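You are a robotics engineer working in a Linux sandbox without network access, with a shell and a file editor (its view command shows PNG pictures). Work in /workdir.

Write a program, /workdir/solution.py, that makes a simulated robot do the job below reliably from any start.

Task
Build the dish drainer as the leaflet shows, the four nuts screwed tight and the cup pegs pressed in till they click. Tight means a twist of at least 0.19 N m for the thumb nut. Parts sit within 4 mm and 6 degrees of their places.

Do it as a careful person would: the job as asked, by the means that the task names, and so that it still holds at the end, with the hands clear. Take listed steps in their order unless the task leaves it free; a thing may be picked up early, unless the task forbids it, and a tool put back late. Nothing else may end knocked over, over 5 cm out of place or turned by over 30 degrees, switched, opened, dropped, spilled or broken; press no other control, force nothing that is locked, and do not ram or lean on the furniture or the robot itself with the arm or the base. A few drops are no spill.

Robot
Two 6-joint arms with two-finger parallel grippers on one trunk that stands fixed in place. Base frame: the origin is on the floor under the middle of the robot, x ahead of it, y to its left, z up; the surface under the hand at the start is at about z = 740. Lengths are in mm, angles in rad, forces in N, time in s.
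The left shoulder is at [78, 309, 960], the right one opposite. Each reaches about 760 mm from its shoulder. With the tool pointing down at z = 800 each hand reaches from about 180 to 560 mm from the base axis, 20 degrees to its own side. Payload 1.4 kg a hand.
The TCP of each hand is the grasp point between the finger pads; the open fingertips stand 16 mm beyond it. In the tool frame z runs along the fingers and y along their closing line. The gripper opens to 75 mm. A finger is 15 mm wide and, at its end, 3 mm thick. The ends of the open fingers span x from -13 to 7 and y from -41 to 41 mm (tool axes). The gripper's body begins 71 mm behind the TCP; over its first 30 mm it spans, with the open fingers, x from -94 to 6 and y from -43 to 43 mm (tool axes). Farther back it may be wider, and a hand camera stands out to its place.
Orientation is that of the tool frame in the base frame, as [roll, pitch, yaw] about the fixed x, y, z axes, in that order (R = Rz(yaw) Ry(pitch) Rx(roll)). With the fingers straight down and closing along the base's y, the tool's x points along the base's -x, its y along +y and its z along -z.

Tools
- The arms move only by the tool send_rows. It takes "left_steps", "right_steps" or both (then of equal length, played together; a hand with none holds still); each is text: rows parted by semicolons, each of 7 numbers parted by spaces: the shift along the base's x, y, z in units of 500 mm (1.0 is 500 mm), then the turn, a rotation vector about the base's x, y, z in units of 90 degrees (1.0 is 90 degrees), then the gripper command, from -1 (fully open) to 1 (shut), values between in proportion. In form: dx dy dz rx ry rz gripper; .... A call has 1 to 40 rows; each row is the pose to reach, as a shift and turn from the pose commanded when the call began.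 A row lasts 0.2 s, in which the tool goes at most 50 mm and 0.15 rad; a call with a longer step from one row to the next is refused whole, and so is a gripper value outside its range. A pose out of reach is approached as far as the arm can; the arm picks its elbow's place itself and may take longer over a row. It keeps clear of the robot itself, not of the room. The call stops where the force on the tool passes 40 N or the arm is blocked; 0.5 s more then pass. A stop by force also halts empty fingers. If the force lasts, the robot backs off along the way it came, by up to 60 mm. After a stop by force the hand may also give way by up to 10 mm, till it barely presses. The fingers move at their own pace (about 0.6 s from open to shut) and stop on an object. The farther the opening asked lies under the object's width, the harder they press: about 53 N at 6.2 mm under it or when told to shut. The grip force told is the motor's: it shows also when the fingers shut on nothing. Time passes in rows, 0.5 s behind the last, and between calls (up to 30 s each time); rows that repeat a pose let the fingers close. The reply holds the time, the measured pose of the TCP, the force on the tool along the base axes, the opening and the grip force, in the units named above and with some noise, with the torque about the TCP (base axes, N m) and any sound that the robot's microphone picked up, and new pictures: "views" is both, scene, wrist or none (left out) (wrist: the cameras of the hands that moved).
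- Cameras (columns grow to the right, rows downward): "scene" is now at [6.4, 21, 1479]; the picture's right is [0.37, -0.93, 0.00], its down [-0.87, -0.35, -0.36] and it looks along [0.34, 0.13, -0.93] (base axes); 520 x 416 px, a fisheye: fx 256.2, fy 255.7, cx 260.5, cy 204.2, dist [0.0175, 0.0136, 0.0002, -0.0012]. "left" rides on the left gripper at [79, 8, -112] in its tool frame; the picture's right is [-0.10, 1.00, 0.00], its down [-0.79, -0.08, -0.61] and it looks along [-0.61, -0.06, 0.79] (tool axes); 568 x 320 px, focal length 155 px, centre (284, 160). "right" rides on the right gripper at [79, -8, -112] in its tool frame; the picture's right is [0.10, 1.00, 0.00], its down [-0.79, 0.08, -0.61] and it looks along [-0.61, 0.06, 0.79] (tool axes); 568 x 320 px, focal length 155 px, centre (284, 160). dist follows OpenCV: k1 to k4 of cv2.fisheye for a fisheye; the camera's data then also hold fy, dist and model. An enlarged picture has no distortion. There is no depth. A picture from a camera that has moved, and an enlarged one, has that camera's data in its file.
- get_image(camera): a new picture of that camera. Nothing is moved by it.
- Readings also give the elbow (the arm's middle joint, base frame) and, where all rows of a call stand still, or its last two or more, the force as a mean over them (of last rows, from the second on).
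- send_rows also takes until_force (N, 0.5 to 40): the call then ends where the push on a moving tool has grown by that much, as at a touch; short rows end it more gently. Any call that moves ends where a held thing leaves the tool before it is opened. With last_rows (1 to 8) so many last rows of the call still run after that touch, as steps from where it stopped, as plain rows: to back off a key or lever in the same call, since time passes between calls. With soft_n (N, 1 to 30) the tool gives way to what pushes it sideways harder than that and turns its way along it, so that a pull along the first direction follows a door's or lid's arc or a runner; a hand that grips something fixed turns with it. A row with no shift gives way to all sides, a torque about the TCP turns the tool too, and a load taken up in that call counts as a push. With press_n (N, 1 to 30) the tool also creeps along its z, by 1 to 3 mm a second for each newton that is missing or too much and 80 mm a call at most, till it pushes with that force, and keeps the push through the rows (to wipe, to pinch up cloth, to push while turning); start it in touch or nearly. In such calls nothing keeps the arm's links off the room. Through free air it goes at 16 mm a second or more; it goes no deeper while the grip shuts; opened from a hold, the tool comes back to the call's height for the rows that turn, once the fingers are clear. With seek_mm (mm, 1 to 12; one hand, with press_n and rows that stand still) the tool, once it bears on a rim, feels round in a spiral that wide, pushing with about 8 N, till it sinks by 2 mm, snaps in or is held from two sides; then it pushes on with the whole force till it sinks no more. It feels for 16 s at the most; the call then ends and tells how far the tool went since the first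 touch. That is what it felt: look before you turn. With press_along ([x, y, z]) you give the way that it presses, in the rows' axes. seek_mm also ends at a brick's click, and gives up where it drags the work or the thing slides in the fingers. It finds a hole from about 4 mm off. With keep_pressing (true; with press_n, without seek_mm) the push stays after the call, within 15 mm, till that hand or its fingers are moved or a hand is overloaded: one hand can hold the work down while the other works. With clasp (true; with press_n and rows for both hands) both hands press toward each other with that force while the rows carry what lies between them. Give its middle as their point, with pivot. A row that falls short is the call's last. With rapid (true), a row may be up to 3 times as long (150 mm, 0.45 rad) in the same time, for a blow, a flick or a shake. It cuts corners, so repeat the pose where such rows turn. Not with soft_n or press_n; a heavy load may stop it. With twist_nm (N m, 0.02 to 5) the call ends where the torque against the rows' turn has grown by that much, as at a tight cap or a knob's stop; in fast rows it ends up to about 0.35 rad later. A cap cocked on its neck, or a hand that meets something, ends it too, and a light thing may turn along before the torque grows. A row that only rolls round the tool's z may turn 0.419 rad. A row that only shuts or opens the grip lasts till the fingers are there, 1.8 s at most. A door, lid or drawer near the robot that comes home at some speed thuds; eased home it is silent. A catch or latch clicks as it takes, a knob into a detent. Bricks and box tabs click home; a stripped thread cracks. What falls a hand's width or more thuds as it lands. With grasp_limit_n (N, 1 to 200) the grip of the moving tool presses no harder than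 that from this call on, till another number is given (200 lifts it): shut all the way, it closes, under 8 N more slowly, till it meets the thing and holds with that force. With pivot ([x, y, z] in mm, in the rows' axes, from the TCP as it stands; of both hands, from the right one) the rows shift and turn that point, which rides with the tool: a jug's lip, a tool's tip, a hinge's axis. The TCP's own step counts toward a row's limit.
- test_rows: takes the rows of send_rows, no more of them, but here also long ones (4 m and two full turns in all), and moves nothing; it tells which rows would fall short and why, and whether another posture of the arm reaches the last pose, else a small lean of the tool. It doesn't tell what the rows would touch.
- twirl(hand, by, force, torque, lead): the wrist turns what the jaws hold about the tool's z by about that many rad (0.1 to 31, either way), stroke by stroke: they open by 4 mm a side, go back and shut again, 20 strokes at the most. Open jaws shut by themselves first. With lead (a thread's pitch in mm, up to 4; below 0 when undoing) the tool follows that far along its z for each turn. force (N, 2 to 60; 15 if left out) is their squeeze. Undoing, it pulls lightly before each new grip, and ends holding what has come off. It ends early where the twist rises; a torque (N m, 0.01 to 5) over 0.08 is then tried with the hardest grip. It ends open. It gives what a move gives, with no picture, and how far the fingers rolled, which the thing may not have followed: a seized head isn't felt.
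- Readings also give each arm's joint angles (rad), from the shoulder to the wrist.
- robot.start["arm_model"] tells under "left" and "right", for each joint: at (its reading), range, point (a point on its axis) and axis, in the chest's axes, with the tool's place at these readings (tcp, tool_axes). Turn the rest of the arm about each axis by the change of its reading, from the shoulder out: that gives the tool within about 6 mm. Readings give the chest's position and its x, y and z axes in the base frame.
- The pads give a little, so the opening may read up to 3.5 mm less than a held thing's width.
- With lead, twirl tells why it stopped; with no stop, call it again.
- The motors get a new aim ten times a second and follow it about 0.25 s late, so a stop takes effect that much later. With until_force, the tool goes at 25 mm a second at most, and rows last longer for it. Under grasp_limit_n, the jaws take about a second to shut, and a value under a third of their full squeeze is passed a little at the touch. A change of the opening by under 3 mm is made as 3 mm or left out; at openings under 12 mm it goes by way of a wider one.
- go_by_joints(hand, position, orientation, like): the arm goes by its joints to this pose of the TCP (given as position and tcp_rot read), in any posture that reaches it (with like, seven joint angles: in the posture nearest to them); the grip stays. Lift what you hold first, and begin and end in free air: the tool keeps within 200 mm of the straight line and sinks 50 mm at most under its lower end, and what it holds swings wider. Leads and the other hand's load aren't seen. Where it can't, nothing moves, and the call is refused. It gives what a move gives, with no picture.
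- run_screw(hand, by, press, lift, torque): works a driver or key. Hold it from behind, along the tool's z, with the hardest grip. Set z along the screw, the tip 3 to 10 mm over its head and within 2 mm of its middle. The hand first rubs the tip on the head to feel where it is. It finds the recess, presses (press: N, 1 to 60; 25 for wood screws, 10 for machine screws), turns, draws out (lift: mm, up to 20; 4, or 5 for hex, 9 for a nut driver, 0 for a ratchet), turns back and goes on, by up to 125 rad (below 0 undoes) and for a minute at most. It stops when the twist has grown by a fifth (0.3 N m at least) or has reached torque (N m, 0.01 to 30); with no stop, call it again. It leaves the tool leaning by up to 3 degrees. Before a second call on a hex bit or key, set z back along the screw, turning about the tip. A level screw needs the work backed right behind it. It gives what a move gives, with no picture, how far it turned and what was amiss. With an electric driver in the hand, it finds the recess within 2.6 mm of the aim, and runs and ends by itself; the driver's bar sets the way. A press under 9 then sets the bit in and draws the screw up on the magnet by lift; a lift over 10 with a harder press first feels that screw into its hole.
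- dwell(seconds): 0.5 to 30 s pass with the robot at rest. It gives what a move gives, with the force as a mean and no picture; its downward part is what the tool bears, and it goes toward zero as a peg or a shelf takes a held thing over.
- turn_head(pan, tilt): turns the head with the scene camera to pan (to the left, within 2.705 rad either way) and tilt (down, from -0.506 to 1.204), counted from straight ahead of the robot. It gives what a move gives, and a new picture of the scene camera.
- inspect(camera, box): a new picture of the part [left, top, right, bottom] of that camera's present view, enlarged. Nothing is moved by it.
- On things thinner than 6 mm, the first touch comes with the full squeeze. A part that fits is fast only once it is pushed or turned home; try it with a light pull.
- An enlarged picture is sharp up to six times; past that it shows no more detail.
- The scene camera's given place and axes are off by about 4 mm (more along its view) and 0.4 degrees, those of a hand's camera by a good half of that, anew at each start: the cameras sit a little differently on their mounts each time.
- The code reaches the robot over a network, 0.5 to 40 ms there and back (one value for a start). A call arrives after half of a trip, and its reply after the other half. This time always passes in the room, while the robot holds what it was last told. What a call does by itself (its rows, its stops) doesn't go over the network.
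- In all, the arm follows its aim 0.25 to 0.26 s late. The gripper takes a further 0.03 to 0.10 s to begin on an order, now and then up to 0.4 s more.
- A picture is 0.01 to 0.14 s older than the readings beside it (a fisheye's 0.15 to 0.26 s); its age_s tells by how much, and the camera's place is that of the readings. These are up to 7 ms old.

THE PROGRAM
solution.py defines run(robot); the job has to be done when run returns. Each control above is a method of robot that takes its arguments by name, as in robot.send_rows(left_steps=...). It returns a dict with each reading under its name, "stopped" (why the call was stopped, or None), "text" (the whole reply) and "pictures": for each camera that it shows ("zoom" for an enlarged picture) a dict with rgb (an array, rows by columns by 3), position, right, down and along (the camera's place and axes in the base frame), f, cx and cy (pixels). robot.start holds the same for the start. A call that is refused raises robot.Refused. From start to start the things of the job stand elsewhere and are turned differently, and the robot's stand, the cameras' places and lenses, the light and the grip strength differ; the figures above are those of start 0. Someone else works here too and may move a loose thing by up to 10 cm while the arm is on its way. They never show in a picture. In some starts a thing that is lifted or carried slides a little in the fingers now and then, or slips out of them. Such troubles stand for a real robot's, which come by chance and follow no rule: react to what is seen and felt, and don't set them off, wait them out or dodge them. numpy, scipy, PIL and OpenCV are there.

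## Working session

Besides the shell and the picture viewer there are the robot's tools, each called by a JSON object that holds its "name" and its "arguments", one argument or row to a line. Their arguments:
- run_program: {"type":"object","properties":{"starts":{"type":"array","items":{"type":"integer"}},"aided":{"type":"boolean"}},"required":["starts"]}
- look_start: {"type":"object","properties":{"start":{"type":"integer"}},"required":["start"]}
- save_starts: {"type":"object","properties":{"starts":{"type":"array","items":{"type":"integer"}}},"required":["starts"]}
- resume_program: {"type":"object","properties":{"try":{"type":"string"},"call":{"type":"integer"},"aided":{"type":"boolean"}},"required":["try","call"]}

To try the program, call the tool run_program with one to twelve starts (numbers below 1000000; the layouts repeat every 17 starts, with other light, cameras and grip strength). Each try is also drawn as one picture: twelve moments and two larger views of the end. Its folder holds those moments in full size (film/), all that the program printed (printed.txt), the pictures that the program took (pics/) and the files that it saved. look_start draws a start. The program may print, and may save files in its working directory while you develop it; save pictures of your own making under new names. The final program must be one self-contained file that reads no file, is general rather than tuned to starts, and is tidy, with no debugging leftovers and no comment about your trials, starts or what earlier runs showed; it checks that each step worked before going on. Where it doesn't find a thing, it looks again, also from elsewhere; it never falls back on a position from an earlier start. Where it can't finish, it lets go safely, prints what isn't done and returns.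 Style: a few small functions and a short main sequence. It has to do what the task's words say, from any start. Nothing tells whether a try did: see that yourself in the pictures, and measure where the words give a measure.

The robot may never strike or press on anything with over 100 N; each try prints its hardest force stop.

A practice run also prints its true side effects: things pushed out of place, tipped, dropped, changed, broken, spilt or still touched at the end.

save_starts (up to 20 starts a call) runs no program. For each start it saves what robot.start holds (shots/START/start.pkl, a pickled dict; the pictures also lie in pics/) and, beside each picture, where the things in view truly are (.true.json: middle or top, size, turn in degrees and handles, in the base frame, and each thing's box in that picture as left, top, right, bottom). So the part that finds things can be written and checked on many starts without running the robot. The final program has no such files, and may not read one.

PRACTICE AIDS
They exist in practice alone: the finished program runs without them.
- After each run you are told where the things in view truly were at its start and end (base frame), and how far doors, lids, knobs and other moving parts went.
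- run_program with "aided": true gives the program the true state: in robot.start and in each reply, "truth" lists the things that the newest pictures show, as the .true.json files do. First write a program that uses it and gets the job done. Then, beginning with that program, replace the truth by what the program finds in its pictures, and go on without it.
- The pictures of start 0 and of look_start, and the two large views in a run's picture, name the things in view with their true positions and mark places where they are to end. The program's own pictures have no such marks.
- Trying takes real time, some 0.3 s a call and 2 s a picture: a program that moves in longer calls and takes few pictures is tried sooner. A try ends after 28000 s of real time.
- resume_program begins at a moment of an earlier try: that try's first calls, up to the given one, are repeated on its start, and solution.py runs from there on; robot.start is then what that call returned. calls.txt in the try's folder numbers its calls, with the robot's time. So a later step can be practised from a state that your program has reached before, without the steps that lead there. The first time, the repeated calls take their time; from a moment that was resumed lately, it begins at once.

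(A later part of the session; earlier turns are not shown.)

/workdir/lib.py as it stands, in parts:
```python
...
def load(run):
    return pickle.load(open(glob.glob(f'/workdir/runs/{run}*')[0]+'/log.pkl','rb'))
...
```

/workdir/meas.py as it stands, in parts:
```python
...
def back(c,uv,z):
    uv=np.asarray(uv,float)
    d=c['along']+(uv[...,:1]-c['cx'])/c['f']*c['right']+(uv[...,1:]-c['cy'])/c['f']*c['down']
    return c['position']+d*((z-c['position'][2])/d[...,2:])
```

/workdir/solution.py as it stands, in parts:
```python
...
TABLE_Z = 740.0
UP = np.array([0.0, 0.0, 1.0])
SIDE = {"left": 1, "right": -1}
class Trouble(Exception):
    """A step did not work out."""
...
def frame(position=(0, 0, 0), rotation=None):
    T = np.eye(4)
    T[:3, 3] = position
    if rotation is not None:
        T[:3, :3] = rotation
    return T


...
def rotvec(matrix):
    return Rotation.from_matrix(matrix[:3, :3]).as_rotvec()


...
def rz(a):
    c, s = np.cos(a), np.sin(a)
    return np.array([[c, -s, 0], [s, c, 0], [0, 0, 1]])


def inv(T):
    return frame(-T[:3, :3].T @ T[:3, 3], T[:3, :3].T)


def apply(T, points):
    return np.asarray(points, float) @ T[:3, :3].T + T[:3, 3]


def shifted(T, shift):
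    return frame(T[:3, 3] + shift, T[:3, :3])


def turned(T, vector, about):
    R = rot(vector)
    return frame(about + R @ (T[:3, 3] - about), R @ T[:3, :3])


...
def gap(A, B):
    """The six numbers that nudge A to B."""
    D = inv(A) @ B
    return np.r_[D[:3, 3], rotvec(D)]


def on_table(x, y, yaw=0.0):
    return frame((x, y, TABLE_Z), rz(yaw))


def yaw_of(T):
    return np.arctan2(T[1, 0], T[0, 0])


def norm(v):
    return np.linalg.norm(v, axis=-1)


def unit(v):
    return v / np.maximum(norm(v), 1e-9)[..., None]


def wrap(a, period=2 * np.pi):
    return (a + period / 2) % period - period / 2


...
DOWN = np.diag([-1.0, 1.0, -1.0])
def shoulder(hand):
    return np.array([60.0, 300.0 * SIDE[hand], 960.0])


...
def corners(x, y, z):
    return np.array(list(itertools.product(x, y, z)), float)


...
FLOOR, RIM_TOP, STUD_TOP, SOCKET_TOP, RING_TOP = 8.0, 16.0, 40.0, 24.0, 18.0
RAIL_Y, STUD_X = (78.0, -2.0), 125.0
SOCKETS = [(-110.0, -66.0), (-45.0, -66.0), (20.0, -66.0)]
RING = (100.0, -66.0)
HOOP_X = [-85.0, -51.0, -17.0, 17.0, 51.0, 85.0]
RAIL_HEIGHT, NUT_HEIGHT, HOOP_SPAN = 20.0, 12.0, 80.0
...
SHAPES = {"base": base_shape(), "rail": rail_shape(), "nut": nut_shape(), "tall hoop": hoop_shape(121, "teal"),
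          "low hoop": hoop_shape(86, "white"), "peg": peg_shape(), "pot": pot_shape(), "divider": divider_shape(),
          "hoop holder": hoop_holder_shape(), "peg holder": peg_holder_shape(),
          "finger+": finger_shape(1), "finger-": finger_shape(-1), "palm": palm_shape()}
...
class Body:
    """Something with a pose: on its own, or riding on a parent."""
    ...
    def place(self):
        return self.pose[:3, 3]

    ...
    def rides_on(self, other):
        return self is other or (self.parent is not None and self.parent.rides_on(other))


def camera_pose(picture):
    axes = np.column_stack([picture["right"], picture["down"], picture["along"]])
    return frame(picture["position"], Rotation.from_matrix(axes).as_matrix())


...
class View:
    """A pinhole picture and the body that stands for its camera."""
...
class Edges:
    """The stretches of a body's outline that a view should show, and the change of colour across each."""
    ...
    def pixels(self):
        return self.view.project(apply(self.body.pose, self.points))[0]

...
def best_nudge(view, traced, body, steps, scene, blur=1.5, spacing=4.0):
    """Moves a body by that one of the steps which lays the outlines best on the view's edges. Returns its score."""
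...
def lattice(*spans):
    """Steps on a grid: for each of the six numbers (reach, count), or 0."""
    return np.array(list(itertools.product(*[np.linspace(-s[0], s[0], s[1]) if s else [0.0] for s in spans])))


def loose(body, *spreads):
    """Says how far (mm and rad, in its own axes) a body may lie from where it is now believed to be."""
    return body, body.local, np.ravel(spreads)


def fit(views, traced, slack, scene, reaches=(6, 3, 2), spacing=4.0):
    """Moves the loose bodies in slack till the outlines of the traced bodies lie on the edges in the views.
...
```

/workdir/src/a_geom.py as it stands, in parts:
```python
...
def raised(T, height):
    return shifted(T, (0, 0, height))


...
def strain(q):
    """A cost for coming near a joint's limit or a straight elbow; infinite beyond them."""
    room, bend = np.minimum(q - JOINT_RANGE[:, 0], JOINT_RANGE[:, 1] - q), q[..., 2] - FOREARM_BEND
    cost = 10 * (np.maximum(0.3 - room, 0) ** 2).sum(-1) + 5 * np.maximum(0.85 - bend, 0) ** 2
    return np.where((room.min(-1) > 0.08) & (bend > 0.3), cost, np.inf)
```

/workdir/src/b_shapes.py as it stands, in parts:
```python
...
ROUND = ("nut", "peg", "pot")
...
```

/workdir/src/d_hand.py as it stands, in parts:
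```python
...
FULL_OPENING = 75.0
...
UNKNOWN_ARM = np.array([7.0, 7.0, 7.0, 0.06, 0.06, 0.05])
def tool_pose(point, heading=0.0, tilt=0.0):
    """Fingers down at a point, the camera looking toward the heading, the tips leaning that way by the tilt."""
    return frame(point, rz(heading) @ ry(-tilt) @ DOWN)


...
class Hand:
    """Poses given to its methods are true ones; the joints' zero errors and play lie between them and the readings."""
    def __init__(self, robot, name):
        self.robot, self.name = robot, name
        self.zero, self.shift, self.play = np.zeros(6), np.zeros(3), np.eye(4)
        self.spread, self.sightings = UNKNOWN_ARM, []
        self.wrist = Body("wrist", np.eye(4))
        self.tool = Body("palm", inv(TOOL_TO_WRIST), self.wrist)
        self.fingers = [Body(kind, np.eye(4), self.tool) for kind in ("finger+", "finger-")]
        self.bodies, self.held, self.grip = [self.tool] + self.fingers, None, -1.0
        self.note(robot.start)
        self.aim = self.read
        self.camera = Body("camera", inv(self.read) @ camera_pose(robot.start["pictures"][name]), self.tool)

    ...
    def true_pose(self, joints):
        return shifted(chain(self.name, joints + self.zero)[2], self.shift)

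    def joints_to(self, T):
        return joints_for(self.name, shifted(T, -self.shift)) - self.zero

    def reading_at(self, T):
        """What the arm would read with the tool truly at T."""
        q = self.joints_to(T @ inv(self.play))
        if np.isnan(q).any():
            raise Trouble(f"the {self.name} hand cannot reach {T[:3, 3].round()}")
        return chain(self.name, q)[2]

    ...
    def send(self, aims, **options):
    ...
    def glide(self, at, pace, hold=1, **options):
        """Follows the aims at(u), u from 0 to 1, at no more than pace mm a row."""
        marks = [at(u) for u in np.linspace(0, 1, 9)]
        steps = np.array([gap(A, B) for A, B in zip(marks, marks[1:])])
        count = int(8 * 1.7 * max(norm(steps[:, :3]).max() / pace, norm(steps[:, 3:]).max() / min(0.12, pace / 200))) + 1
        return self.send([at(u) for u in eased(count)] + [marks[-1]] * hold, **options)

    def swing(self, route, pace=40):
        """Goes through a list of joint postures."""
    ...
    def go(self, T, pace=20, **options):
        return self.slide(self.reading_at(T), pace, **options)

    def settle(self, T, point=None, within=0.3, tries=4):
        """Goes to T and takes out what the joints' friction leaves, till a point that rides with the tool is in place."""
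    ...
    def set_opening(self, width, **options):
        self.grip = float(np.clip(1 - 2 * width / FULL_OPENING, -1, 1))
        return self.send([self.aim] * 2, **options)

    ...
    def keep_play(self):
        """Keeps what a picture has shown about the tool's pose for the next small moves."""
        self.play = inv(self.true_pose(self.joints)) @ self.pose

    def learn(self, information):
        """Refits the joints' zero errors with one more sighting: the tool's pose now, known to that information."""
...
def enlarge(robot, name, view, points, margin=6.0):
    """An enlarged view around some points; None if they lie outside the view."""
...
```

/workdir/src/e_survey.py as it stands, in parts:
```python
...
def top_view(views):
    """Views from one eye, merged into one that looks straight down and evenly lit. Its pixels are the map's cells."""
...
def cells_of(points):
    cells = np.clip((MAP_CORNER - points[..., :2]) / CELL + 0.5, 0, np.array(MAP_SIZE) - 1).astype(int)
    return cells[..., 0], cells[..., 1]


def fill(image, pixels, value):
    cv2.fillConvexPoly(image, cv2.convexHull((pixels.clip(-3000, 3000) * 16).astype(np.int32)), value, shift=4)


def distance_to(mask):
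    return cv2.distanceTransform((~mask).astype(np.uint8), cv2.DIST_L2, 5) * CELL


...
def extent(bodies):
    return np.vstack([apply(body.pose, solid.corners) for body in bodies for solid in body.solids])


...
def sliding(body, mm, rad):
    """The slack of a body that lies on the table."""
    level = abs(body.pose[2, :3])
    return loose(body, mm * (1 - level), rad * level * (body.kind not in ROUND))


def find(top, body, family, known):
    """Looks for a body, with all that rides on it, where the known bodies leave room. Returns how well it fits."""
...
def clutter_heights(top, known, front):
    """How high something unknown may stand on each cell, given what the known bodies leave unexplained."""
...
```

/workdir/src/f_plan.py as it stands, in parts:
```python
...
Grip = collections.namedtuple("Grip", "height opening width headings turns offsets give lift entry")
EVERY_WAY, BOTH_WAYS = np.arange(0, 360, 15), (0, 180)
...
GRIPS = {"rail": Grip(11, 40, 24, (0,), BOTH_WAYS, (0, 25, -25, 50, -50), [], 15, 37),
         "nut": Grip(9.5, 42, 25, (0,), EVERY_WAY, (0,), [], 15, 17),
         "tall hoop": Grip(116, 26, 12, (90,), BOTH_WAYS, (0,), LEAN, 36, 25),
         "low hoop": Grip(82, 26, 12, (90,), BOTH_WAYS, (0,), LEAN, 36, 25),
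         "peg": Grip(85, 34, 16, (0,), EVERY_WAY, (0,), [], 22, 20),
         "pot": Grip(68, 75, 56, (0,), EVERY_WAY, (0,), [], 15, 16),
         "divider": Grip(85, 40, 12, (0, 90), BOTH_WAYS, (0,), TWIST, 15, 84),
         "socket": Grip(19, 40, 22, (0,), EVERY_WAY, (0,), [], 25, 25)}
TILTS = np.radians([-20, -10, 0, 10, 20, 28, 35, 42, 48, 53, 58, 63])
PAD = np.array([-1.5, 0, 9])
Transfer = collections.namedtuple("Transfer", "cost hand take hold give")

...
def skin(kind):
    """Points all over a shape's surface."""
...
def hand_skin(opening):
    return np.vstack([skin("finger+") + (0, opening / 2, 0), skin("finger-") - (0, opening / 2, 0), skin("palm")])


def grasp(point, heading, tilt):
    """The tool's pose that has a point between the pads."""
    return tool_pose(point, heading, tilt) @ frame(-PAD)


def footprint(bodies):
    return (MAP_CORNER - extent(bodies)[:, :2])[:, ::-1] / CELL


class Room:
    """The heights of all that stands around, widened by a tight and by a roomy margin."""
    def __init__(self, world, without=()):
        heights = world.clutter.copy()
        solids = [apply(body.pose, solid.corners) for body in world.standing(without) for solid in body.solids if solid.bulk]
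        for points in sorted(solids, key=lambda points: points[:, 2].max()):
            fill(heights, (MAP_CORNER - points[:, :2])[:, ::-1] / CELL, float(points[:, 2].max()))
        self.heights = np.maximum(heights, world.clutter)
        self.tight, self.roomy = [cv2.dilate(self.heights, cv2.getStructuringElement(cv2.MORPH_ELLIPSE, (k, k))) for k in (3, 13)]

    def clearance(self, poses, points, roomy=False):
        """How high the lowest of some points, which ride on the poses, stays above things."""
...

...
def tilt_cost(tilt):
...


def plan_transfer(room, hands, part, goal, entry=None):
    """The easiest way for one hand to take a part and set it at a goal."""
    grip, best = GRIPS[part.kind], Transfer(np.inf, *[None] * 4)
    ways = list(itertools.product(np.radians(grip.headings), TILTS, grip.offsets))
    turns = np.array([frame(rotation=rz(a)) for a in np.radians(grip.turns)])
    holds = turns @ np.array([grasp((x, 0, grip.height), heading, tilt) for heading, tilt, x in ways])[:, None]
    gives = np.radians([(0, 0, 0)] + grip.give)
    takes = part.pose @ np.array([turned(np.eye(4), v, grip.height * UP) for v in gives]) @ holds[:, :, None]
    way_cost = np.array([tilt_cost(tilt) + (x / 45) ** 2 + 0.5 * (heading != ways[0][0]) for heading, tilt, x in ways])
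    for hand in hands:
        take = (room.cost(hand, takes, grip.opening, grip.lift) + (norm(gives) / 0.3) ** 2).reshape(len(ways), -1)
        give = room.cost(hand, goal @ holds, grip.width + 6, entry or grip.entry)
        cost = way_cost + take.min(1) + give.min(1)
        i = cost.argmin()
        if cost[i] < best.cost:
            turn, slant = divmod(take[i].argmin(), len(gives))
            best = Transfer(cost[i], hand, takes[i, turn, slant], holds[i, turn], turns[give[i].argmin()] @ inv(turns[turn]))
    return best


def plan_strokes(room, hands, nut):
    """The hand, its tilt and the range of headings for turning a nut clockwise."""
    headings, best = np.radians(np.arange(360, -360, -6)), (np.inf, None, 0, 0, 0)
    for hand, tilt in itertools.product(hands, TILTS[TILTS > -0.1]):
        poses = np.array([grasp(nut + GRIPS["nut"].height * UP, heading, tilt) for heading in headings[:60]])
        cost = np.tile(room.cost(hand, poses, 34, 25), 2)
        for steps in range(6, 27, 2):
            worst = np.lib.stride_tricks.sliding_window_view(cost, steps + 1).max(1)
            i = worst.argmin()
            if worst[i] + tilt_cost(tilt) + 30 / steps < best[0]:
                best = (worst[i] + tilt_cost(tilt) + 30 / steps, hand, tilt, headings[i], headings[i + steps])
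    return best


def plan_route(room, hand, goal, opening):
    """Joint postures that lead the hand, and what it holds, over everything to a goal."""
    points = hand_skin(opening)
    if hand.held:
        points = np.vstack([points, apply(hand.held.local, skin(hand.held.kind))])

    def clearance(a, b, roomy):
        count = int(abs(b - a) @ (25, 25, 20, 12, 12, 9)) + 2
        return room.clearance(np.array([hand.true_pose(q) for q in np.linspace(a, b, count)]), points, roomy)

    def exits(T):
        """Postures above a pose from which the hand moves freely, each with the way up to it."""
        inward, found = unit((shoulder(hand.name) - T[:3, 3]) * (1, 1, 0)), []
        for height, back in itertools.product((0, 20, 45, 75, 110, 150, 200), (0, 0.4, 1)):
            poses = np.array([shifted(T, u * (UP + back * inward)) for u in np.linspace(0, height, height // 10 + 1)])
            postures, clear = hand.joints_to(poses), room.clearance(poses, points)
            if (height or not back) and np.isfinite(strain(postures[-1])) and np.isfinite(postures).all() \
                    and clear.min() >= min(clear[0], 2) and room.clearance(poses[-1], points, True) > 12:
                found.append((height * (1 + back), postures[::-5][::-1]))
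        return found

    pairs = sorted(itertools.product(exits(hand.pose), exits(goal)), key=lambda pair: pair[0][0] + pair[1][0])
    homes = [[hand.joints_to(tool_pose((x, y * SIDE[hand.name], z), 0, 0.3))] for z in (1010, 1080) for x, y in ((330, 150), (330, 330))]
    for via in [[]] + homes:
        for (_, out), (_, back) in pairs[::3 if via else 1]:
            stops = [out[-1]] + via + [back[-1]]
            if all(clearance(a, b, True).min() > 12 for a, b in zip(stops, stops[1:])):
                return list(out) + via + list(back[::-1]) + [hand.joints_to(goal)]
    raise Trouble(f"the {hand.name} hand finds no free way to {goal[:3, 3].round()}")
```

```bash
cd /workdir && python - <<'E'
p='/workdir/src/f_plan.py'; s=open(p).read()
s=s.replace('''"socket": Grip(19, 40, 22, (0,), EVERY_WAY, (0,), [], 25, 25)}''','''"socket": Grip(19, 40, 22, EVERY_WAY, (0,), (0,), [], 25, 25)}''')
s=s.replace('''"Transfer", "cost hand take hold give")''','''"Transfer", "cost hand part take hold")''')
a=s.index('def plan_transfer'); b=s.index('def plan_strokes')
s=s[:a]+'''def turns_of(kind):
    return np.array([frame(rotation=rz(a)) for a in np.radians(GRIPS[kind].turns)])


def plan_transfer(room, hands, part, goal, room_there=None):
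    """The easiest way for one hand to take a part and set it at a goal: the tool's pose there and on the part."""
    grip, best = GRIPS[part.kind], Transfer(np.inf, None, part, None, None)
    ways = list(itertools.product(np.radians(grip.headings), TILTS, grip.offsets))
    holds = np.array([grasp((x, 0, grip.height), heading, tilt) for heading, tilt, x in ways])
    variants = turns_of(part.kind) @ holds[:, None]
    gives = np.radians([(0, 0, 0)] + grip.give)
    takes = part.pose @ np.array([turned(np.eye(4), v, grip.height * UP) for v in gives]) @ variants[:, :, None]
    way_cost = np.array([tilt_cost(tilt) + (x / 45) ** 2 for _, tilt, x in ways])
    entry = grip.entry if goal[2, 3] > TABLE_Z + 1 else 15
    for hand in hands:
        take = (room.cost(hand, takes, grip.opening, grip.lift) + (norm(gives) / 0.3) ** 2).reshape(len(ways), -1)
        cost = way_cost + take.min(1) + (room_there or room).cost(hand, goal @ variants, grip.width + 6, entry).min(1)
        i = cost.argmin()
        if cost[i] < best.cost:
            best = Transfer(cost[i], hand, part, takes[i].reshape(-1, 4, 4)[take[i].argmin()], holds[i])
    return best


def plan_rest(world, part, goal=None, avoid=None):
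    """A free place on the table to set a part down: out of a mask's way, or on the way to a goal."""
    room, here = Room(world, [part]), part.pose
    taken = (room.heights > TABLE_Z) | ~world.table | (avoid if avoid is not None else False)
    space = distance_to(taken)[::10, ::10].ravel()
    spots = MAP[::10, ::10].reshape(-1, 3)
    reach = [norm((spots - shoulder(hand))[:, :2]) for hand in SIDE]
    mine = reach[int(here[1, 3] < 0)]
    other = mine if goal is None else reach[int(goal[1, 3] < 0)]
    rank = (np.maximum(mine - 430, 0) + np.maximum(other - 430, 0)) / 40 + np.maximum(60 - space, 0) / 20 + norm(spots - part.place) / 400
    rank[(space < min(GRIPS[part.kind].width, 30) + 5) | (norm(spots - part.place) < 30)] = np.inf
    best = (np.inf, None, None)
    for _ in range(14):
        i = rank.argmin()
        if np.isinf(rank[i]):
            break
        for yaw in {yaw_of(here), yaw_of(here if goal is None or part.kind in ROUND else goal)}:
            spot = on_table(*spots[i, :2], yaw)
            if room.clearance(spot, skin(part.kind), True) < -1:
                continue
            first = plan_transfer(room, world.hands, part, spot)
            cost = first.cost + rank[i] / 2
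            if goal is not None and cost < best[0]:
                cost += plan_transfer(room, world.hands, Body(part.kind, spot), goal).cost
            best = min(best, (cost, first, spot), key=lambda option: option[0])
        rank[norm(spots - spots[i]) < 45] = np.inf
    return best


def plan_shift(world, jobs, worth):
    """Where to slide the base so that jobs (hands, point on the base, weight) come within easy reach.
    Returns the shift and the small things that lie in its way."""
    base, small = world.base, [b for b in world.standing() if b.parent is None and b.kind in ("nut", "pot", "divider")]
    shifts = corners(np.arange(-220, 31, 10), np.arange(-200, 201, 10), [0])
    cost = np.where(norm(shifts) > 0, worth + norm(shifts) / 150, 0)
    for hands, point, weight in jobs:
        reach = np.min([norm((apply(base.pose, point) + shifts - shoulder(hand))[:, :2]) for hand in hands], 0)
        cost += weight * (np.maximum(reach - 450, 0) / 50) ** 2
    edge = skin("base")[skin("base")[:, 2] == RIM_TOP] * (1.03, 1.04, 1)
    edge = apply(base.pose, edge[::2])
    path = shifts[:, None] * np.linspace(0, 1, 12)[:, None]
    fixed = Room(world, [base] + small).heights > TABLE_Z
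    outside = (distance_to(world.table) > 35) | (MAP[..., 0] < 215)
    for mask, where in ((fixed, path), (outside, path[:, [0, -1]])):
        touching = mask[cells_of(edge + where[:, :, None])].sum(-1)
        cost[(touching > touching[:, :1]).any(1)] = np.inf
    in_way = {}
    for thing in small:
        beside = np.maximum(abs(apply(inv(base.pose), thing.place - path)[..., :2]) - (150, 110), 0)
        in_way[thing] = (norm(beside).min(1) < norm(skin(thing.kind)[:, :2]).max() + 12) & (norm(shifts) > 0)
        cost += 1.5 * in_way[thing]
    i = cost.argmin()
    return shifts[i], [thing for thing in small if in_way[thing][i]]


'''+s[b:]
s=s.replace('''found.append((height * (1 + back), postures[::-5][::-1]))''','''found.append((height * (1 + back), postures[-1]))''')
s=s.replace('''            stops = [out[-1]] + via + [back[-1]]
''','''            stops = [out] + via + [back]
''').replace("return list(out) + via + list(back[::-1]) + [hand.joints_to(goal)]","return stops")
s=s.replace('''"""Joint postures that lead the hand, and what it holds, over everything to a goal."""''','''"""Joint postures that lead the hand, and what it holds, from above where it is to above a goal."""''')
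s=s.replace("apply(hand.held.local, skin(hand.held.kind))","apply(inv(hand.pose) @ hand.held.pose, skin(hand.held.kind))")
s=s.replace('''def footprint(bodies):
    return (MAP_CORNER - extent(bodies)[:, :2])[:, ::-1] / CELL
''','''def map_pixels(points):
    return (MAP_CORNER - points[:, :2])[:, ::-1] / CELL


def hull_mask(points):
    mask = np.zeros(MAP_SIZE, np.uint8)
    fill(mask, map_pixels(points), 1)
    return mask > 0
''').replace("fill(heights, (MAP_CORNER - points[:, :2])[:, ::-1] / CELL,","fill(heights, map_pixels(points),")
s+='\n\n'
open(p,'w').write(s)
p='/workdir/src/d_hand.py'; s=open(p).read()
s=s.replace('''        self.bodies, self.held''','''        self.pinch = Body("pinch", frame(PAD), self.tool)
        self.bodies, self.held''')
s=s.replace('''PLAY = ''','''PAD = np.array([-1.5, 0, 9])
PLAY = ''',1)
open(p,'w').write(s.rstrip('\n')+'\n\n\n')
p='/workdir/src/f_plan.py'; s=open(p).read(); s=s.replace("PAD = np.array([-1.5, 0, 9])\n",""); open(p,'w').write(s)
E
cat > src/g_world.py <<'E'
# ---------------------------------------------------------------- what the robot knows of the table

CERTAIN = {"nut": 0.62, "rail": 0.52}


class World:
    def __init__(self, robot):
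        self.robot, self.hands = robot, [Hand(robot, name) for name in SIDE]
        kinds = ["base", "hoop holder", "peg holder", "rail", "rail", "divider", "pot"] + ["nut"] * 4
        self.kit = [Body(kind, on_table(0, 0)) for kind in kinds]
        self.base, hoops, pegs = self.kit[:3]
        self.kit += [Body("tall hoop" if i > 2 else "low hoop", frame((42 * (i - 2.5), 0, 5)), hoops) for i in range(6)]
        self.kit += [Body("peg", frame((55 * i, 0, 5)), pegs) for i in (-1, 0, 1)]
        self.trunk, self.lost = Body("trunk", np.eye(4)), set(self.kit[:len(kinds)])
        self.clutter, self.table = np.full(MAP_SIZE, TABLE_Z, np.float32), None

    def standing(self, without=()):
        gone = [*without, *self.lost, *[hand.tool for hand in self.hands]]
        return [body for body in self.kit if not any(body.rides_on(other) for other in gone)] + [self.trunk]

    def scene(self):
        return self.standing() + [body for hand in self.hands for body in hand.bodies + [hand.held] if body]

    def family(self, body):
        return [other for other in self.kit if other.rides_on(body)]


def travel(world, hand, goal, opening=None):
    """Takes a hand to a pose, with the other one out of the way."""
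    for other in world.hands:
        if other is not hand:
            park(world, other)
    move(world, hand, goal, opening)


def move(world, hand, goal, opening=None):
    stops = plan_route(Room(world), hand, goal, max(hand.opening, opening or 0))
    if norm(hand.true_pose(stops[0])[:3, 3] - hand.pose[:3, 3]) > 5:
        hand.go(hand.true_pose(stops[0]), 25)
    if opening is not None:
        hand.grip = 1 - 2 * opening / FULL_OPENING
    hand.swing(stops[1:])
    hand.go(goal, 20)


def park(world, hand):
    s = SIDE[hand.name]
    aside = tool_pose(shoulder(hand.name) + (50, s * 220, 70), 1.35 * s)
    if norm(hand.pose[:3, 3] - aside[:3, 3]) > 30:
        move(world, hand, aside)


def search(world, top):
    """Looks for the lost things in a view from above."""
    for body in world.kit:
        if body in world.lost:
            quality = find(top, body, world.family(body), world.scene())
            debug("find", body.kind, round(quality, 2), body.place)  # DEV
            if quality > CERTAIN.get(body.kind, 0.35):
                world.lost.remove(body)


def survey(world):
    """Finds all that stands on the table with the head's camera."""
    for hand in world.hands:
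        park(world, hand)
    world.robot.turn_head(pan=0.0, tilt=1.0)
    boxes = [[left, top, left + 110, top + 110] for top in (100, 200) for left in (55, 155, 255, 355)]
    pictures = [world.robot.inspect(camera="scene", box=box)["pictures"]["zoom"] for box in boxes]
    top = top_view([View(picture, Body("camera", camera_pose(picture))) for picture in pictures])
    world.lost = {body for body in world.kit if body.parent is None}
    search(world, top)
    things = world.standing()[:-1]
    if world.table is None and things:
        world.table = hull_mask(extent(things))
    world.clutter = clutter_heights(top, world.scene(), MAP[world.table][:, 0].min())
    snap([top], things, world, "survey")  # DEV


def calibrate_camera(world, hand):
    """Finds how the camera sits on the gripper, by the fingertips."""
    hand.set_opening(60)
    view, slack = hand.view(), [loose(hand.camera, 2, 2, 2, 0.003, 0.003, 0.003)]
    fit([view], hand.fingers, slack, world.scene(), (4, 3, 2), 2)
    tips = [apply(finger.pose, (0, 0, z)) for finger in hand.fingers for z in (16, -20)]
    share, _ = fit([enlarge(world.robot, hand.name, view, tips)], hand.fingers, slack, world.scene(), (5, 3, 2))
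    debug("camera", gap(slack[0][1], hand.camera.local) * K, list(share.values()))  # DEV


def viewpoints(world, hand, target, count, heights):
    """Poses, as unlike each other as may be, from which the hand's camera has a good view of a point."""
    rng, room = np.random.default_rng(0), Room(world)
    draws = rng.uniform((-280, -250, heights[0], -np.pi, -0.25), (60, 250, heights[1], np.pi, 0.45), (1500, 5))
    poses = np.array([tool_pose(target + draw[:3], *draw[3:]) for draw in draws])
    seen = (np.linalg.inv(poses @ hand.camera.local) @ np.r_[target, 1])[:, :3]
    postures = hand.joints_to(poses)
    off_axis = np.arccos(unit(seen) @ unit(np.array([0, -0.3, 1])))
    cost = strain(postures) + off_axis + norm(seen) / 500
    good = np.argsort(cost)[:250]
    good = good[np.isfinite(cost[good]) & (off_axis[good] < 0.5) & (room.clearance(poses[good], hand_skin(60), True) > 30)]
    chosen = list(good[:1])
    while 0 < len(chosen) < count:
        unlike = norm((postures[good, None] - postures[chosen]) * (2, 1, 1, 1.5, 1.5, 1)).min(1)
        chosen.append(good[(unlike - cost[good]).argmax()])
    return sorted(poses[chosen], key=lambda T: hand.joints_to(T)[5])


def calibrate_arm(world, hand):
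    """Finds the errors of an arm's joints from views of the base."""
    base = world.base
    for pose in viewpoints(world, hand, base.place, 7, (160, 220)):
        travel(world, hand, pose)
        view, slack, scene = hand.view(), [loose(hand.wrist, 2 * UNKNOWN_ARM)], world.scene()
        before = hand.pose  # DEV
        best_nudge(view, [base], hand.wrist, lattice(0, 0, 0, (0.12, 17), (0.12, 17), (0.09, 5)), scene, blur=2, spacing=6)
        fit([view], [base], slack, scene, (6, 4, 3))
        halves = [apply(base.pose, corners(x, (-110, 110), (0, 40))) for x in ((-150, 0), (0, 150))]
        views = [v for v in (enlarge(world.robot, hand.name, view, half) for half in halves) if v]
        share, information = fit(views or [view], [base], slack, scene, (4, 3, 2))
        debug(hand.name, "share %.2f" % share[base], hand.pose[:3, 3] - before[:3, 3], rotvec(hand.pose @ inv(before)) * 1e3)  # DEV
        if share[base] > 0.6:
            hand.learn(information * 0.1)
    debug("zero", hand.zero * 1e3, hand.shift)  # DEV
    if len(hand.sightings) < 4:
        raise Trouble(f"the {hand.name} hand does not see the base where it should be")


E
cat > src/h_skills.py <<'E'
# ---------------------------------------------------------------- handling the parts

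IN_HAND = np.array([2, 0.3, 2, 0.008, 0.04, 0.008])


def look(world, hand, traced, slack, spots, steps=()):
    """Fits some bodies to a new picture of the hand's camera and to enlargements of some spots (body, points)."""
    view, scene = hand.view(), world.scene()
    slack = [loose(hand.wrist, 1.5 * PLAY)] + slack
    for body, nudges in steps:
        best_nudge(view, [b for b in traced if b.rides_on(body)], body, nudges, scene, spacing=3)
    fit([view], traced, slack, scene, (4, 3, 2), 3)
    views = [view] + [v for v in (enlarge(world.robot, hand.name, view, apply(b.pose, p)) for b, p in spots) if v]
    share, _ = fit(views, traced, slack, scene, (5, 3, 2))
    hand.keep_play()
    debug("  look", {b.kind: round(float(s), 2) for b, s in share.items()}, *[f"{b.kind}:{gap(T, b.local) * K}" for b, T, _ in slack])  # DEV
    snap(views, traced, world, traced[0].kind)  # DEV
    return share


def around(body):
    return body, skin(body.kind)


def root_of(body):
    return body if body.parent is None else root_of(body.parent)


def look_at(world, hand, part, search_mm):
    """Finds exactly where a standing part is."""
    root = root_of(part)
    traced = [root] if root is part or not part.solids else [part, root]
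    slack = [sliding(root, 4, 0.05)] + [loose(part, 0.7, 0.7, 0.5, 0.01, 0.01, 0.01)] * (len(traced) - 1)
    count = search_mm // 2 * 2 + 1
    steps = lattice((search_mm, count), (search_mm, count), 0, 0, 0, 0 if root.kind in ROUND else (search_mm / 200, 5))
    share = look(world, hand, traced, slack, [around(traced[0])], [(root, steps)])
    if min(share.values()) < 0.4:
        raise Trouble(f"the {part.kind} is not where it was")


def take(world, plan):
    """Grips a part and lifts it clear of its seat."""
    hand, part, grip = plan.hand, plan.part, GRIPS[plan.part.kind]
    on_part = inv(part.pose) @ plan.take
    travel(world, hand, raised(plan.take, grip.lift + 10), grip.opening)
    for height, search_mm in ((18, 16), (0, 4)):
        look_at(world, hand, part, search_mm)
        hand.settle(raised(part.pose @ on_part, height), within=0.6)
    hand.set_opening(0, grasp_limit_n=8)
    hand.send([hand.aim] * 4)
    debug("  grip", part.kind, hand.opening, hand.force, gap(part.pose @ on_part, hand.pose) * K)  # DEV
    if part.kind == "socket":
        return
    hand.pinch.local = frame(PAD)
    hand.held, part.parent, part.local = part, hand.pinch, inv(plan.hold @ frame(PAD))
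    aligned = norm(rotvec(inv(on_part) @ turns_of(part.kind)[0] @ plan.hold)[:2]) < 0.01
    if not grip.give:
        hand.set_opening(0, grasp_limit_n=200)
    hand.go(raised(hand.pose, grip.lift), 10)
    hand.set_opening(0, grasp_limit_n=200)
    debug("  lifted", hand.opening, hand.force)  # DEV
    if abs(hand.opening - grip.width + 1) > 4:
        raise Trouble(f"the {part.kind} is not in the {hand.name} hand")


def line_up(world, hand, goal, parent, height):
    """Holds the part exactly above its goal, going by what the camera sees of both."""
    part = hand.held
    neighbours = [b for b in world.family(parent) if b is parent or b.kind in ("rail", "pot")] if parent else []
    for i in range(6):
        slack = [loose(hand.pinch, IN_HAND)] + ([sliding(parent, 1.5, 0.01)] if parent else [])
        slack += [loose(b, 0.3, 0.3, 0.3, 1e-3, 1e-3, 1e-3) for b in neighbours[1:]]
        steps = [(hand.pinch, lattice((6, 9), 0, (4, 5), 0, (0.12, 9), 0))] + [(b, lattice((8, 9), (8, 9), 0, 0, 0, (0.03, 5))) for b in neighbours[:1]]
        foot = skin(part.kind)[skin(part.kind)[:, 2] < 25]
        spots = [around(part)] if part.kind in ("rail", "nut") else [(part, np.vstack([foot, foot - height * UP]))]
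        share = look(world, hand, [part] + neighbours, slack, spots, steps * (i == 0))
        if share[part] < 0.3 or (parent and share[parent] < 0.4):
            raise Trouble(f"the {part.kind} or its place is not to be seen")
        target = raised(parent.pose @ goal if parent else goal, height)
        miss = apply(target, foot) - apply(part.pose, foot)
        debug("  miss", gap(target, part.pose) * K)  # DEV
        if norm(miss[:, :2]).max() < (0.6 if parent else 3):
            break
        hand.settle(target @ inv(part.pose) @ hand.pose, target[:3, 3])


def lower(hand, floor, shake):
    """Lowers the part till it rests, shaking it a little where it sticks. Returns its height over the floor."""
    part, level, stuck, row = hand.held, hand.aim, 0, 0
    sag = hand.read[2, 3] - hand.aim[2, 3]
    while stuck < (6 if shake else 2):
        before, start = part.place[2], hand.aim[2, 3]
        end = hand.read[2, 3] - sag - (4 if stuck else 6)
        aims = []
        for k in range(10 if stuck and shake else 2):
            row += 1
            size = shake * min(stuck, 2) / 2
            way = size * np.sin(1.257 * row) * np.array([np.cos(0.27 * row), np.sin(0.27 * row), 0])
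            T = turned(level, UP * 0.005 * size * np.sin(1.7 * row), part.place)
            aims.append(shifted(T, way + UP * (start + (end - start) * min(1, (k + 1) / 2) - level[2, 3])))
        hand.send(aims + [raised(level, end - level[2, 3])])
        stuck = stuck + 1 if before - part.place[2] < 1.5 else 0
        debug("  lower %.1f" % (part.place[2] - floor), stuck, hand.force, heard(hand), end=";")  # DEV
        if stuck and part.place[2] - floor < 3:
            break
    debug()  # DEV
    return part.place[2] - floor


def heard(hand):
    text = hand.reply["text"]
    return text[text.find("sound"):].split("\n")[0] if "sound" in text else ""


def release(world, hand, pose, parent):
    part, grip = hand.held, GRIPS[hand.held.kind]
    hand.send([raised(hand.aim, max(hand.read[2, 3] - hand.aim[2, 3] - 2, 0))])
    hand.set_opening(grip.width + 7)
    hand.held, part.parent, part.local = None, parent, pose
    hand.go(raised(hand.pose, 22), 10)


def give(world, hand, goal, parent):
    """Sets the held part into its place on a parent, or onto the table."""
    part, grip = hand.held, GRIPS[hand.held.kind]
    entry = grip.entry if parent else 12
    variants = goal @ turns_of(part.kind)
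    poses = (parent.pose if parent else np.eye(4)) @ variants @ inv(part.pose) @ hand.pose
    cost = Room(world).cost(hand, poses, grip.width + 6, entry)
    goal = variants[cost.argmin()]
    travel(world, hand, raised(poses[cost.argmin()], entry + 3))
    floor = (parent.pose @ goal if parent else goal)[2, 3] + 7 * (part.kind == "nut" and parent is not None)
    for _ in range(3):
        line_up(world, hand, goal, parent, entry)
        if lower(hand, floor, 3 * bool(parent)) < 4:
            break
        hand.go(raised(hand.pose, floor + entry - part.place[2]), 8)
    else:
        raise Trouble(f"the {part.kind} does not go into its place")
    if part.kind == "peg":
        press(hand)
    release(world, hand, goal, parent)
    look_at(world, hand, part, 4)


def press(hand):
    for k in range(8):
        hand.send([raised(hand.aim, -3)] * 2)
        debug("  press", hand.held.place[2], hand.force, heard(hand))  # DEV
        if heard(hand):
            break


def screw(world, nut):
    """Turns a nut down its stud, stroke by stroke, till it is tight."""
    cost, hand, tilt, first, last = plan_strokes(Room(world, [nut]), world.hands, nut.place)
    debug("strokes", cost, np.degrees([tilt, first, last]))  # DEV
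    if np.isinf(cost):
        raise Trouble("there is no room to turn a nut")
    seat, rise = nut.local, 7.0

    def at(heading):
        return grasp(apply(world.base.pose @ seat, (0, 0, GRIPS["nut"].height + rise)), heading, tilt)

    def sweep(a, b, **options):
        return hand.glide(lambda u: hand.reading_at(at(a + (b - a) * u)), 24, **options)

    nut.local = raised(seat, rise)
    travel(world, hand, raised(at(first), 22), 34)
    look_at(world, hand, nut, 4)
    hand.settle(at(first), within=0.6)
    for stroke in range(int(60 / (first - last))):
        hand.set_opening(0, grasp_limit_n=25)
        hand.send([hand.aim] * 2)
        rise = max(rise - (first - last) / (2 * np.pi), 0)
        stopped = sweep(first, last, twist_nm=0.25)["stopped"]
        now = first - wrap(first - yaw_of(hand.pose @ frame(rotation=DOWN)) - 1) - 1
        debug("  stroke", stroke, hand.opening, np.degrees(now).round(), np.array(hand.reply[hand.name + "_torque"]) * 100, hand.force, stopped)  # DEV
        if stopped:
            hand.set_opening(0, grasp_limit_n=40)
            for _ in range(12):
                hand.send([turned(hand.aim, -0.03 * UP, nut.place)] * 2)
                debug("   twist", np.array(hand.reply[hand.name + "_torque"]) * 100, heard(hand))  # DEV
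                if hand.reply[hand.name + "_torque"][2] > 0.33:
                    break
            hand.send([hand.read])
        hand.set_opening(34)
        if stopped:
            break
        sweep(now, first)
    nut.local = seat
    hand.go(raised(hand.pose, 22), 10)
    look_at(world, hand, nut, 4)


def slide_base(world, jobs, worth):
    """Pulls the base by a socket to where the jobs are in easy reach, after clearing its way."""
    base = world.base
    shift, in_way = plan_shift(world, jobs, worth)
    debug("shift", shift, [b.kind for b in in_way])  # DEV
    if not shift.any():
        return
    path = distance_to(hull_mask(np.vstack([extent([base]), extent([base]) + shift]))) < 10
    for thing in in_way:
        cost, plan, spot = plan_rest(world, thing, avoid=path)
        if np.isinf(cost):
            raise Trouble(f"the {thing.kind} cannot be moved out of the base's way")
        take(world, plan)
        give(world, plan.hand, spot, None)
    handles = [Body("socket", frame((x, y, 0)), base) for x, y in SOCKETS]
    plan = min((plan_transfer(Room(world), world.hands, h, shifted(h.pose, shift), Room(world, [base])) for h in handles),
               key=lambda plan: plan.cost)
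    if np.isinf(plan.cost):
        raise Trouble("no hand can pull the base")
    hand = plan.hand
    take(world, plan)
    hand.set_opening(0, grasp_limit_n=200)
    hand.go(shifted(hand.pose, shift), 8)
    base.local = shifted(base.local, shift)
    hand.set_opening(34)
    hand.go(raised(hand.pose, 30), 10)
    look_at(world, hand, base, 16)


E
cat > src/i_main.py <<'E'
# ---------------------------------------------------------------- the leaflet's steps

STEPS = {"rail": [(0, y, FLOOR) for y in RAIL_Y],
         "nut": [(x, y, FLOOR + RAIL_HEIGHT) for x in (-STUD_X, STUD_X) for y in RAIL_Y],
         "tall hoop": [(x, np.mean(RAIL_Y), FLOOR) for x in HOOP_X[:3]],
         "low hoop": [(x, np.mean(RAIL_Y), FLOOR) for x in HOOP_X[3:]],
         "peg": [(x, y, FLOOR) for x, y in SOCKETS],
         "pot": [(*RING, FLOOR)],
         "divider": [(*RING, FLOOR + 3)]}


def spare(world, kind):
    return [b for b in world.standing() if b.kind == kind and b.parent is not world.base]


def open_places(world, kind):
    built = [b.local[:3, 3] for b in world.kit if b.kind == kind and b.parent is world.base]
    return [place for place in STEPS[kind] if all(norm(place - other) > 12 for other in built)]


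def jobs_left(world, now):
    jobs = []
    for kind in STEPS:
        sides = {"left" if b.place[1] > 0 else "right" for b in spare(world, kind)}
        hands = list(SIDE) if kind == "nut" or not sides else sides
        jobs += [(hands, place, 1 if kind == now else 0.5) for place in open_places(world, kind)]
    return jobs


def add_part(world, kind):
    """Builds in one part of a kind: the easiest one, by way of the table if need be."""
    base = world.base
    pairs = [(part, frame(place)) for part in spare(world, kind) for place in open_places(world, kind)]
    rooms = {part: Room(world, [part]) for part in spare(world, kind)}
    plan, goal = min(((plan_transfer(rooms[part], world.hands, part, base.pose @ goal), goal) for part, goal in pairs),
                     key=lambda option: option[0].cost)
    debug("plan", kind, plan.cost, plan.hand and plan.hand.name, plan.part.place, goal[:3, 3])  # DEV
    if plan.cost > 3 and plan.part.parent is None:
        cost, first, spot = plan_rest(world, plan.part, base.pose @ goal)
        debug("relay", cost, spot is not None and spot[:3, 3])  # DEV
        if cost < plan.cost:
            take(world, first)
            return give(world, first.hand, spot, None)
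    if np.isinf(plan.cost):
        raise Trouble(f"no hand can bring a {kind} to its place")
    take(world, plan)
    give(world, plan.hand, goal, base)
    if kind == "nut":
        screw(world, plan.part)


def build(world):
    for kind in STEPS:
        if open_places(world, kind):
            checkpoint(world, kind)  # DEV
            slide_base(world, jobs_left(world, kind), 2)
        while open_places(world, kind):
            add_part(world, kind)


def run(robot):
    world = World(robot)
    survey(world)
    for hand in world.hands:
        calibrate_camera(world, hand)
    for hand in world.hands:
        calibrate_arm(world, hand)
    build(world)
    for hand in world.hands:
        park(world, hand)
E
cat > dev3.py <<'E'
import pickle, sys, glob, traceback, time
np.set_printoptions(precision=1,suppress=True,linewidth=220)
K=np.array([1,1,1,1e3,1e3,1e3]); SHOTS=[]; LINES=[]; CALLS=[0]
class Count:
    def __init__(s,robot): s.r=robot; s.start=robot.start; s.Refused=robot.Refused
    def __getattr__(s,n):
        f=getattr(s.r,n)
        def g(**k):
            CALLS[0]+=1; return f(**k)
        return g
_dbg=open('debug.txt','w')
def debug(*a,**k): print(*a,**k,file=_dbg,flush=True)
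def snap(views,bodies,world,tag=''):
    sc=world.scene(); ims=[]
    for v in views:
        im=v.rgb.copy()
        for b in bodies:
            for p in Edges(b,v,sc,4).pixels().round().astype(int):
                if v.holds(p,0): im[p[1],p[0]]=(255,0,255)
        ims.append(im)
    im=np.hstack(ims); cv2.putText(im,f'{len(SHOTS)} {tag}',(4,14),0,.5,(255,255,0),1)
    cv2.imwrite(f's{len(SHOTS):03d}.jpg',im[...,::-1],[1,95]); debug(f'   [s{len(SHOTS)} c{CALLS[0]}]'); SHOTS.append(tag)
for _c in (Body,Solid,Hand,World): setattr(sys.modules['__main__'],_c.__name__,_c); _c.__module__='__main__'
def checkpoint(world,name):
    r=world.robot; name=name.replace(' ','_')
    for o in world.hands+[world]: o.robot=None
    pickle.dump((world,CALLS[0]),open(name+'.pkl','wb')); debug('CHECKPOINT',name,CALLS[0])
    for o in world.hands+[world]: o.robot=r
def restore(robot,run,name):
    world,CALLS[0]=pickle.load(open(glob.glob(f'/workdir/runs/{run}*/{name}.pkl')[0],'rb'))
    for o in world.hands+[world]: o.robot=robot
    for b in world.kit+[world.trunk]+[b for h in world.hands for b in h.bodies]: b.solids=SHAPES.get(b.kind,[])
    return world
_run=run
def run(robot):
    t=time.time()
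    try: (globals().get('resumed') or _run)(Count(robot))
    except Exception: debug(traceback.format_exc()); print(traceback.format_exc()[-400:])
    print('real time',round(time.time()-t))
E
cat > mk.sh <<'E'
#!/bin/bash
# mk.sh [RUN CHECKPOINT] : dev build (src/*.py + dev3.py), optionally resuming from a pickled world
( cat src/[a-z]_*.py; cat dev3.py; if [ -n "$1" ]; then echo "def resumed(robot):
    world=restore(robot,'$1','$2'); ${3:-build(world)}"; fi ) > solution.py
E
./mk.sh; python -c "import ast;ast.parse(open('solution.py').read())"
```

```text
(no output)
```

{"name": "run_program", "arguments": {
  "starts": [12]
}}

```text
start 12: the program ran to its end; ended at 0 s after 0 calls; force stops 0; side effects: none; picture: runs/024_start12/film.png
truly, at the start (base frame, mm): drainer base middle [474.0, -48.0, 761.0], turned -89.0 degrees; drainer rail middle [389.0, 154.0, 750.0], turned -2.0 degrees; drainer rail middle [478.0, 240.0, 750.0], turned 1.0 degrees; tall hoop middle [512.0, -276.0, 806.0], turned -1.0 degrees; tall hoop middle [470.0, -275.0, 806.0], turned -1.0 degrees; tall hoop middle [428.0, -274.0, 806.0], turned -1.0 degrees; low hoop middle [386.0, -273.0, 788.0], turned -1.0 degrees; low hoop middle [344.0, -272.0, 788.0], turned -1.0 degrees; low hoop middle [302.0, -272.0, 788.0], turned -1.0 degrees; cutlery pot middle [351.0, -498.0, 780.0], turned 178.0 degrees; pot divider middle [429.0, -431.0, 790.0], turned 34.0 degrees; thumb nut middle [298.0, -28.0, 747.0], turned -130.0 degrees; thumb nut middle [320.0, 307.0, 747.0], turned 162.0 degrees; thumb nut middle [324.0, -83.0, 747.0], turned 24.0 degrees; thumb nut middle [275.0, -171.0, 747.0], turned 178.0 degrees; cup peg middle [458.0, 313.0, 795.0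], turned -76.0 degrees
truly, at the end (base frame, mm): drainer base middle [474.0, -48.0, 761.0], turned -89.0 degrees; drainer rail middle [389.0, 154.0, 750.0], turned -2.0 degrees; drainer rail middle [478.0, 240.0, 750.0], turned 1.0 degrees; tall hoop middle [512.0, -276.0, 806.0], turned -1.0 degrees; tall hoop middle [470.0, -275.0, 806.0], turned -1.0 degrees; tall hoop middle [428.0, -274.0, 806.0], turned -1.0 degrees; low hoop middle [386.0, -273.0, 788.0], turned -1.0 degrees; low hoop middle [344.0, -272.0, 788.0], turned -1.0 degrees; low hoop middle [302.0, -272.0, 788.0], turned -1.0 degrees; cutlery pot middle [351.0, -498.0, 780.0], turned 178.0 degrees; pot divider middle [429.0, -431.0, 790.0], turned 34.0 degrees; thumb nut middle [298.0, -28.0, 747.0], turned -130.0 degrees; thumb nut middle [320.0, 307.0, 747.0], turned 162.0 degrees; thumb nut middle [324.0, -83.0, 747.0], turned 24.0 degrees; thumb nut middle [275.0, -171.0, 747.0], turned 178.0 degrees; cup peg middle [458.0, 313.0, 795.0], turned -76.0 degrees
02, in park
    move(world, hand, aside)
    ~~~~^^^^^^^^^^^^^^^^^^^^
  File "solution.py", line 1089, in move
    stops = plan_route(Room(world), hand, goal, max(hand.opening, opening or 0))
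  File "solution.py", line 1050, in plan_route
    raise Trouble(f"the {hand.name} hand finds no free way to {goal[:3, 3].round()}")
<run_path>.Trouble: the left hand finds no free way to [ 110.  520. 1030.]

real time 0
```

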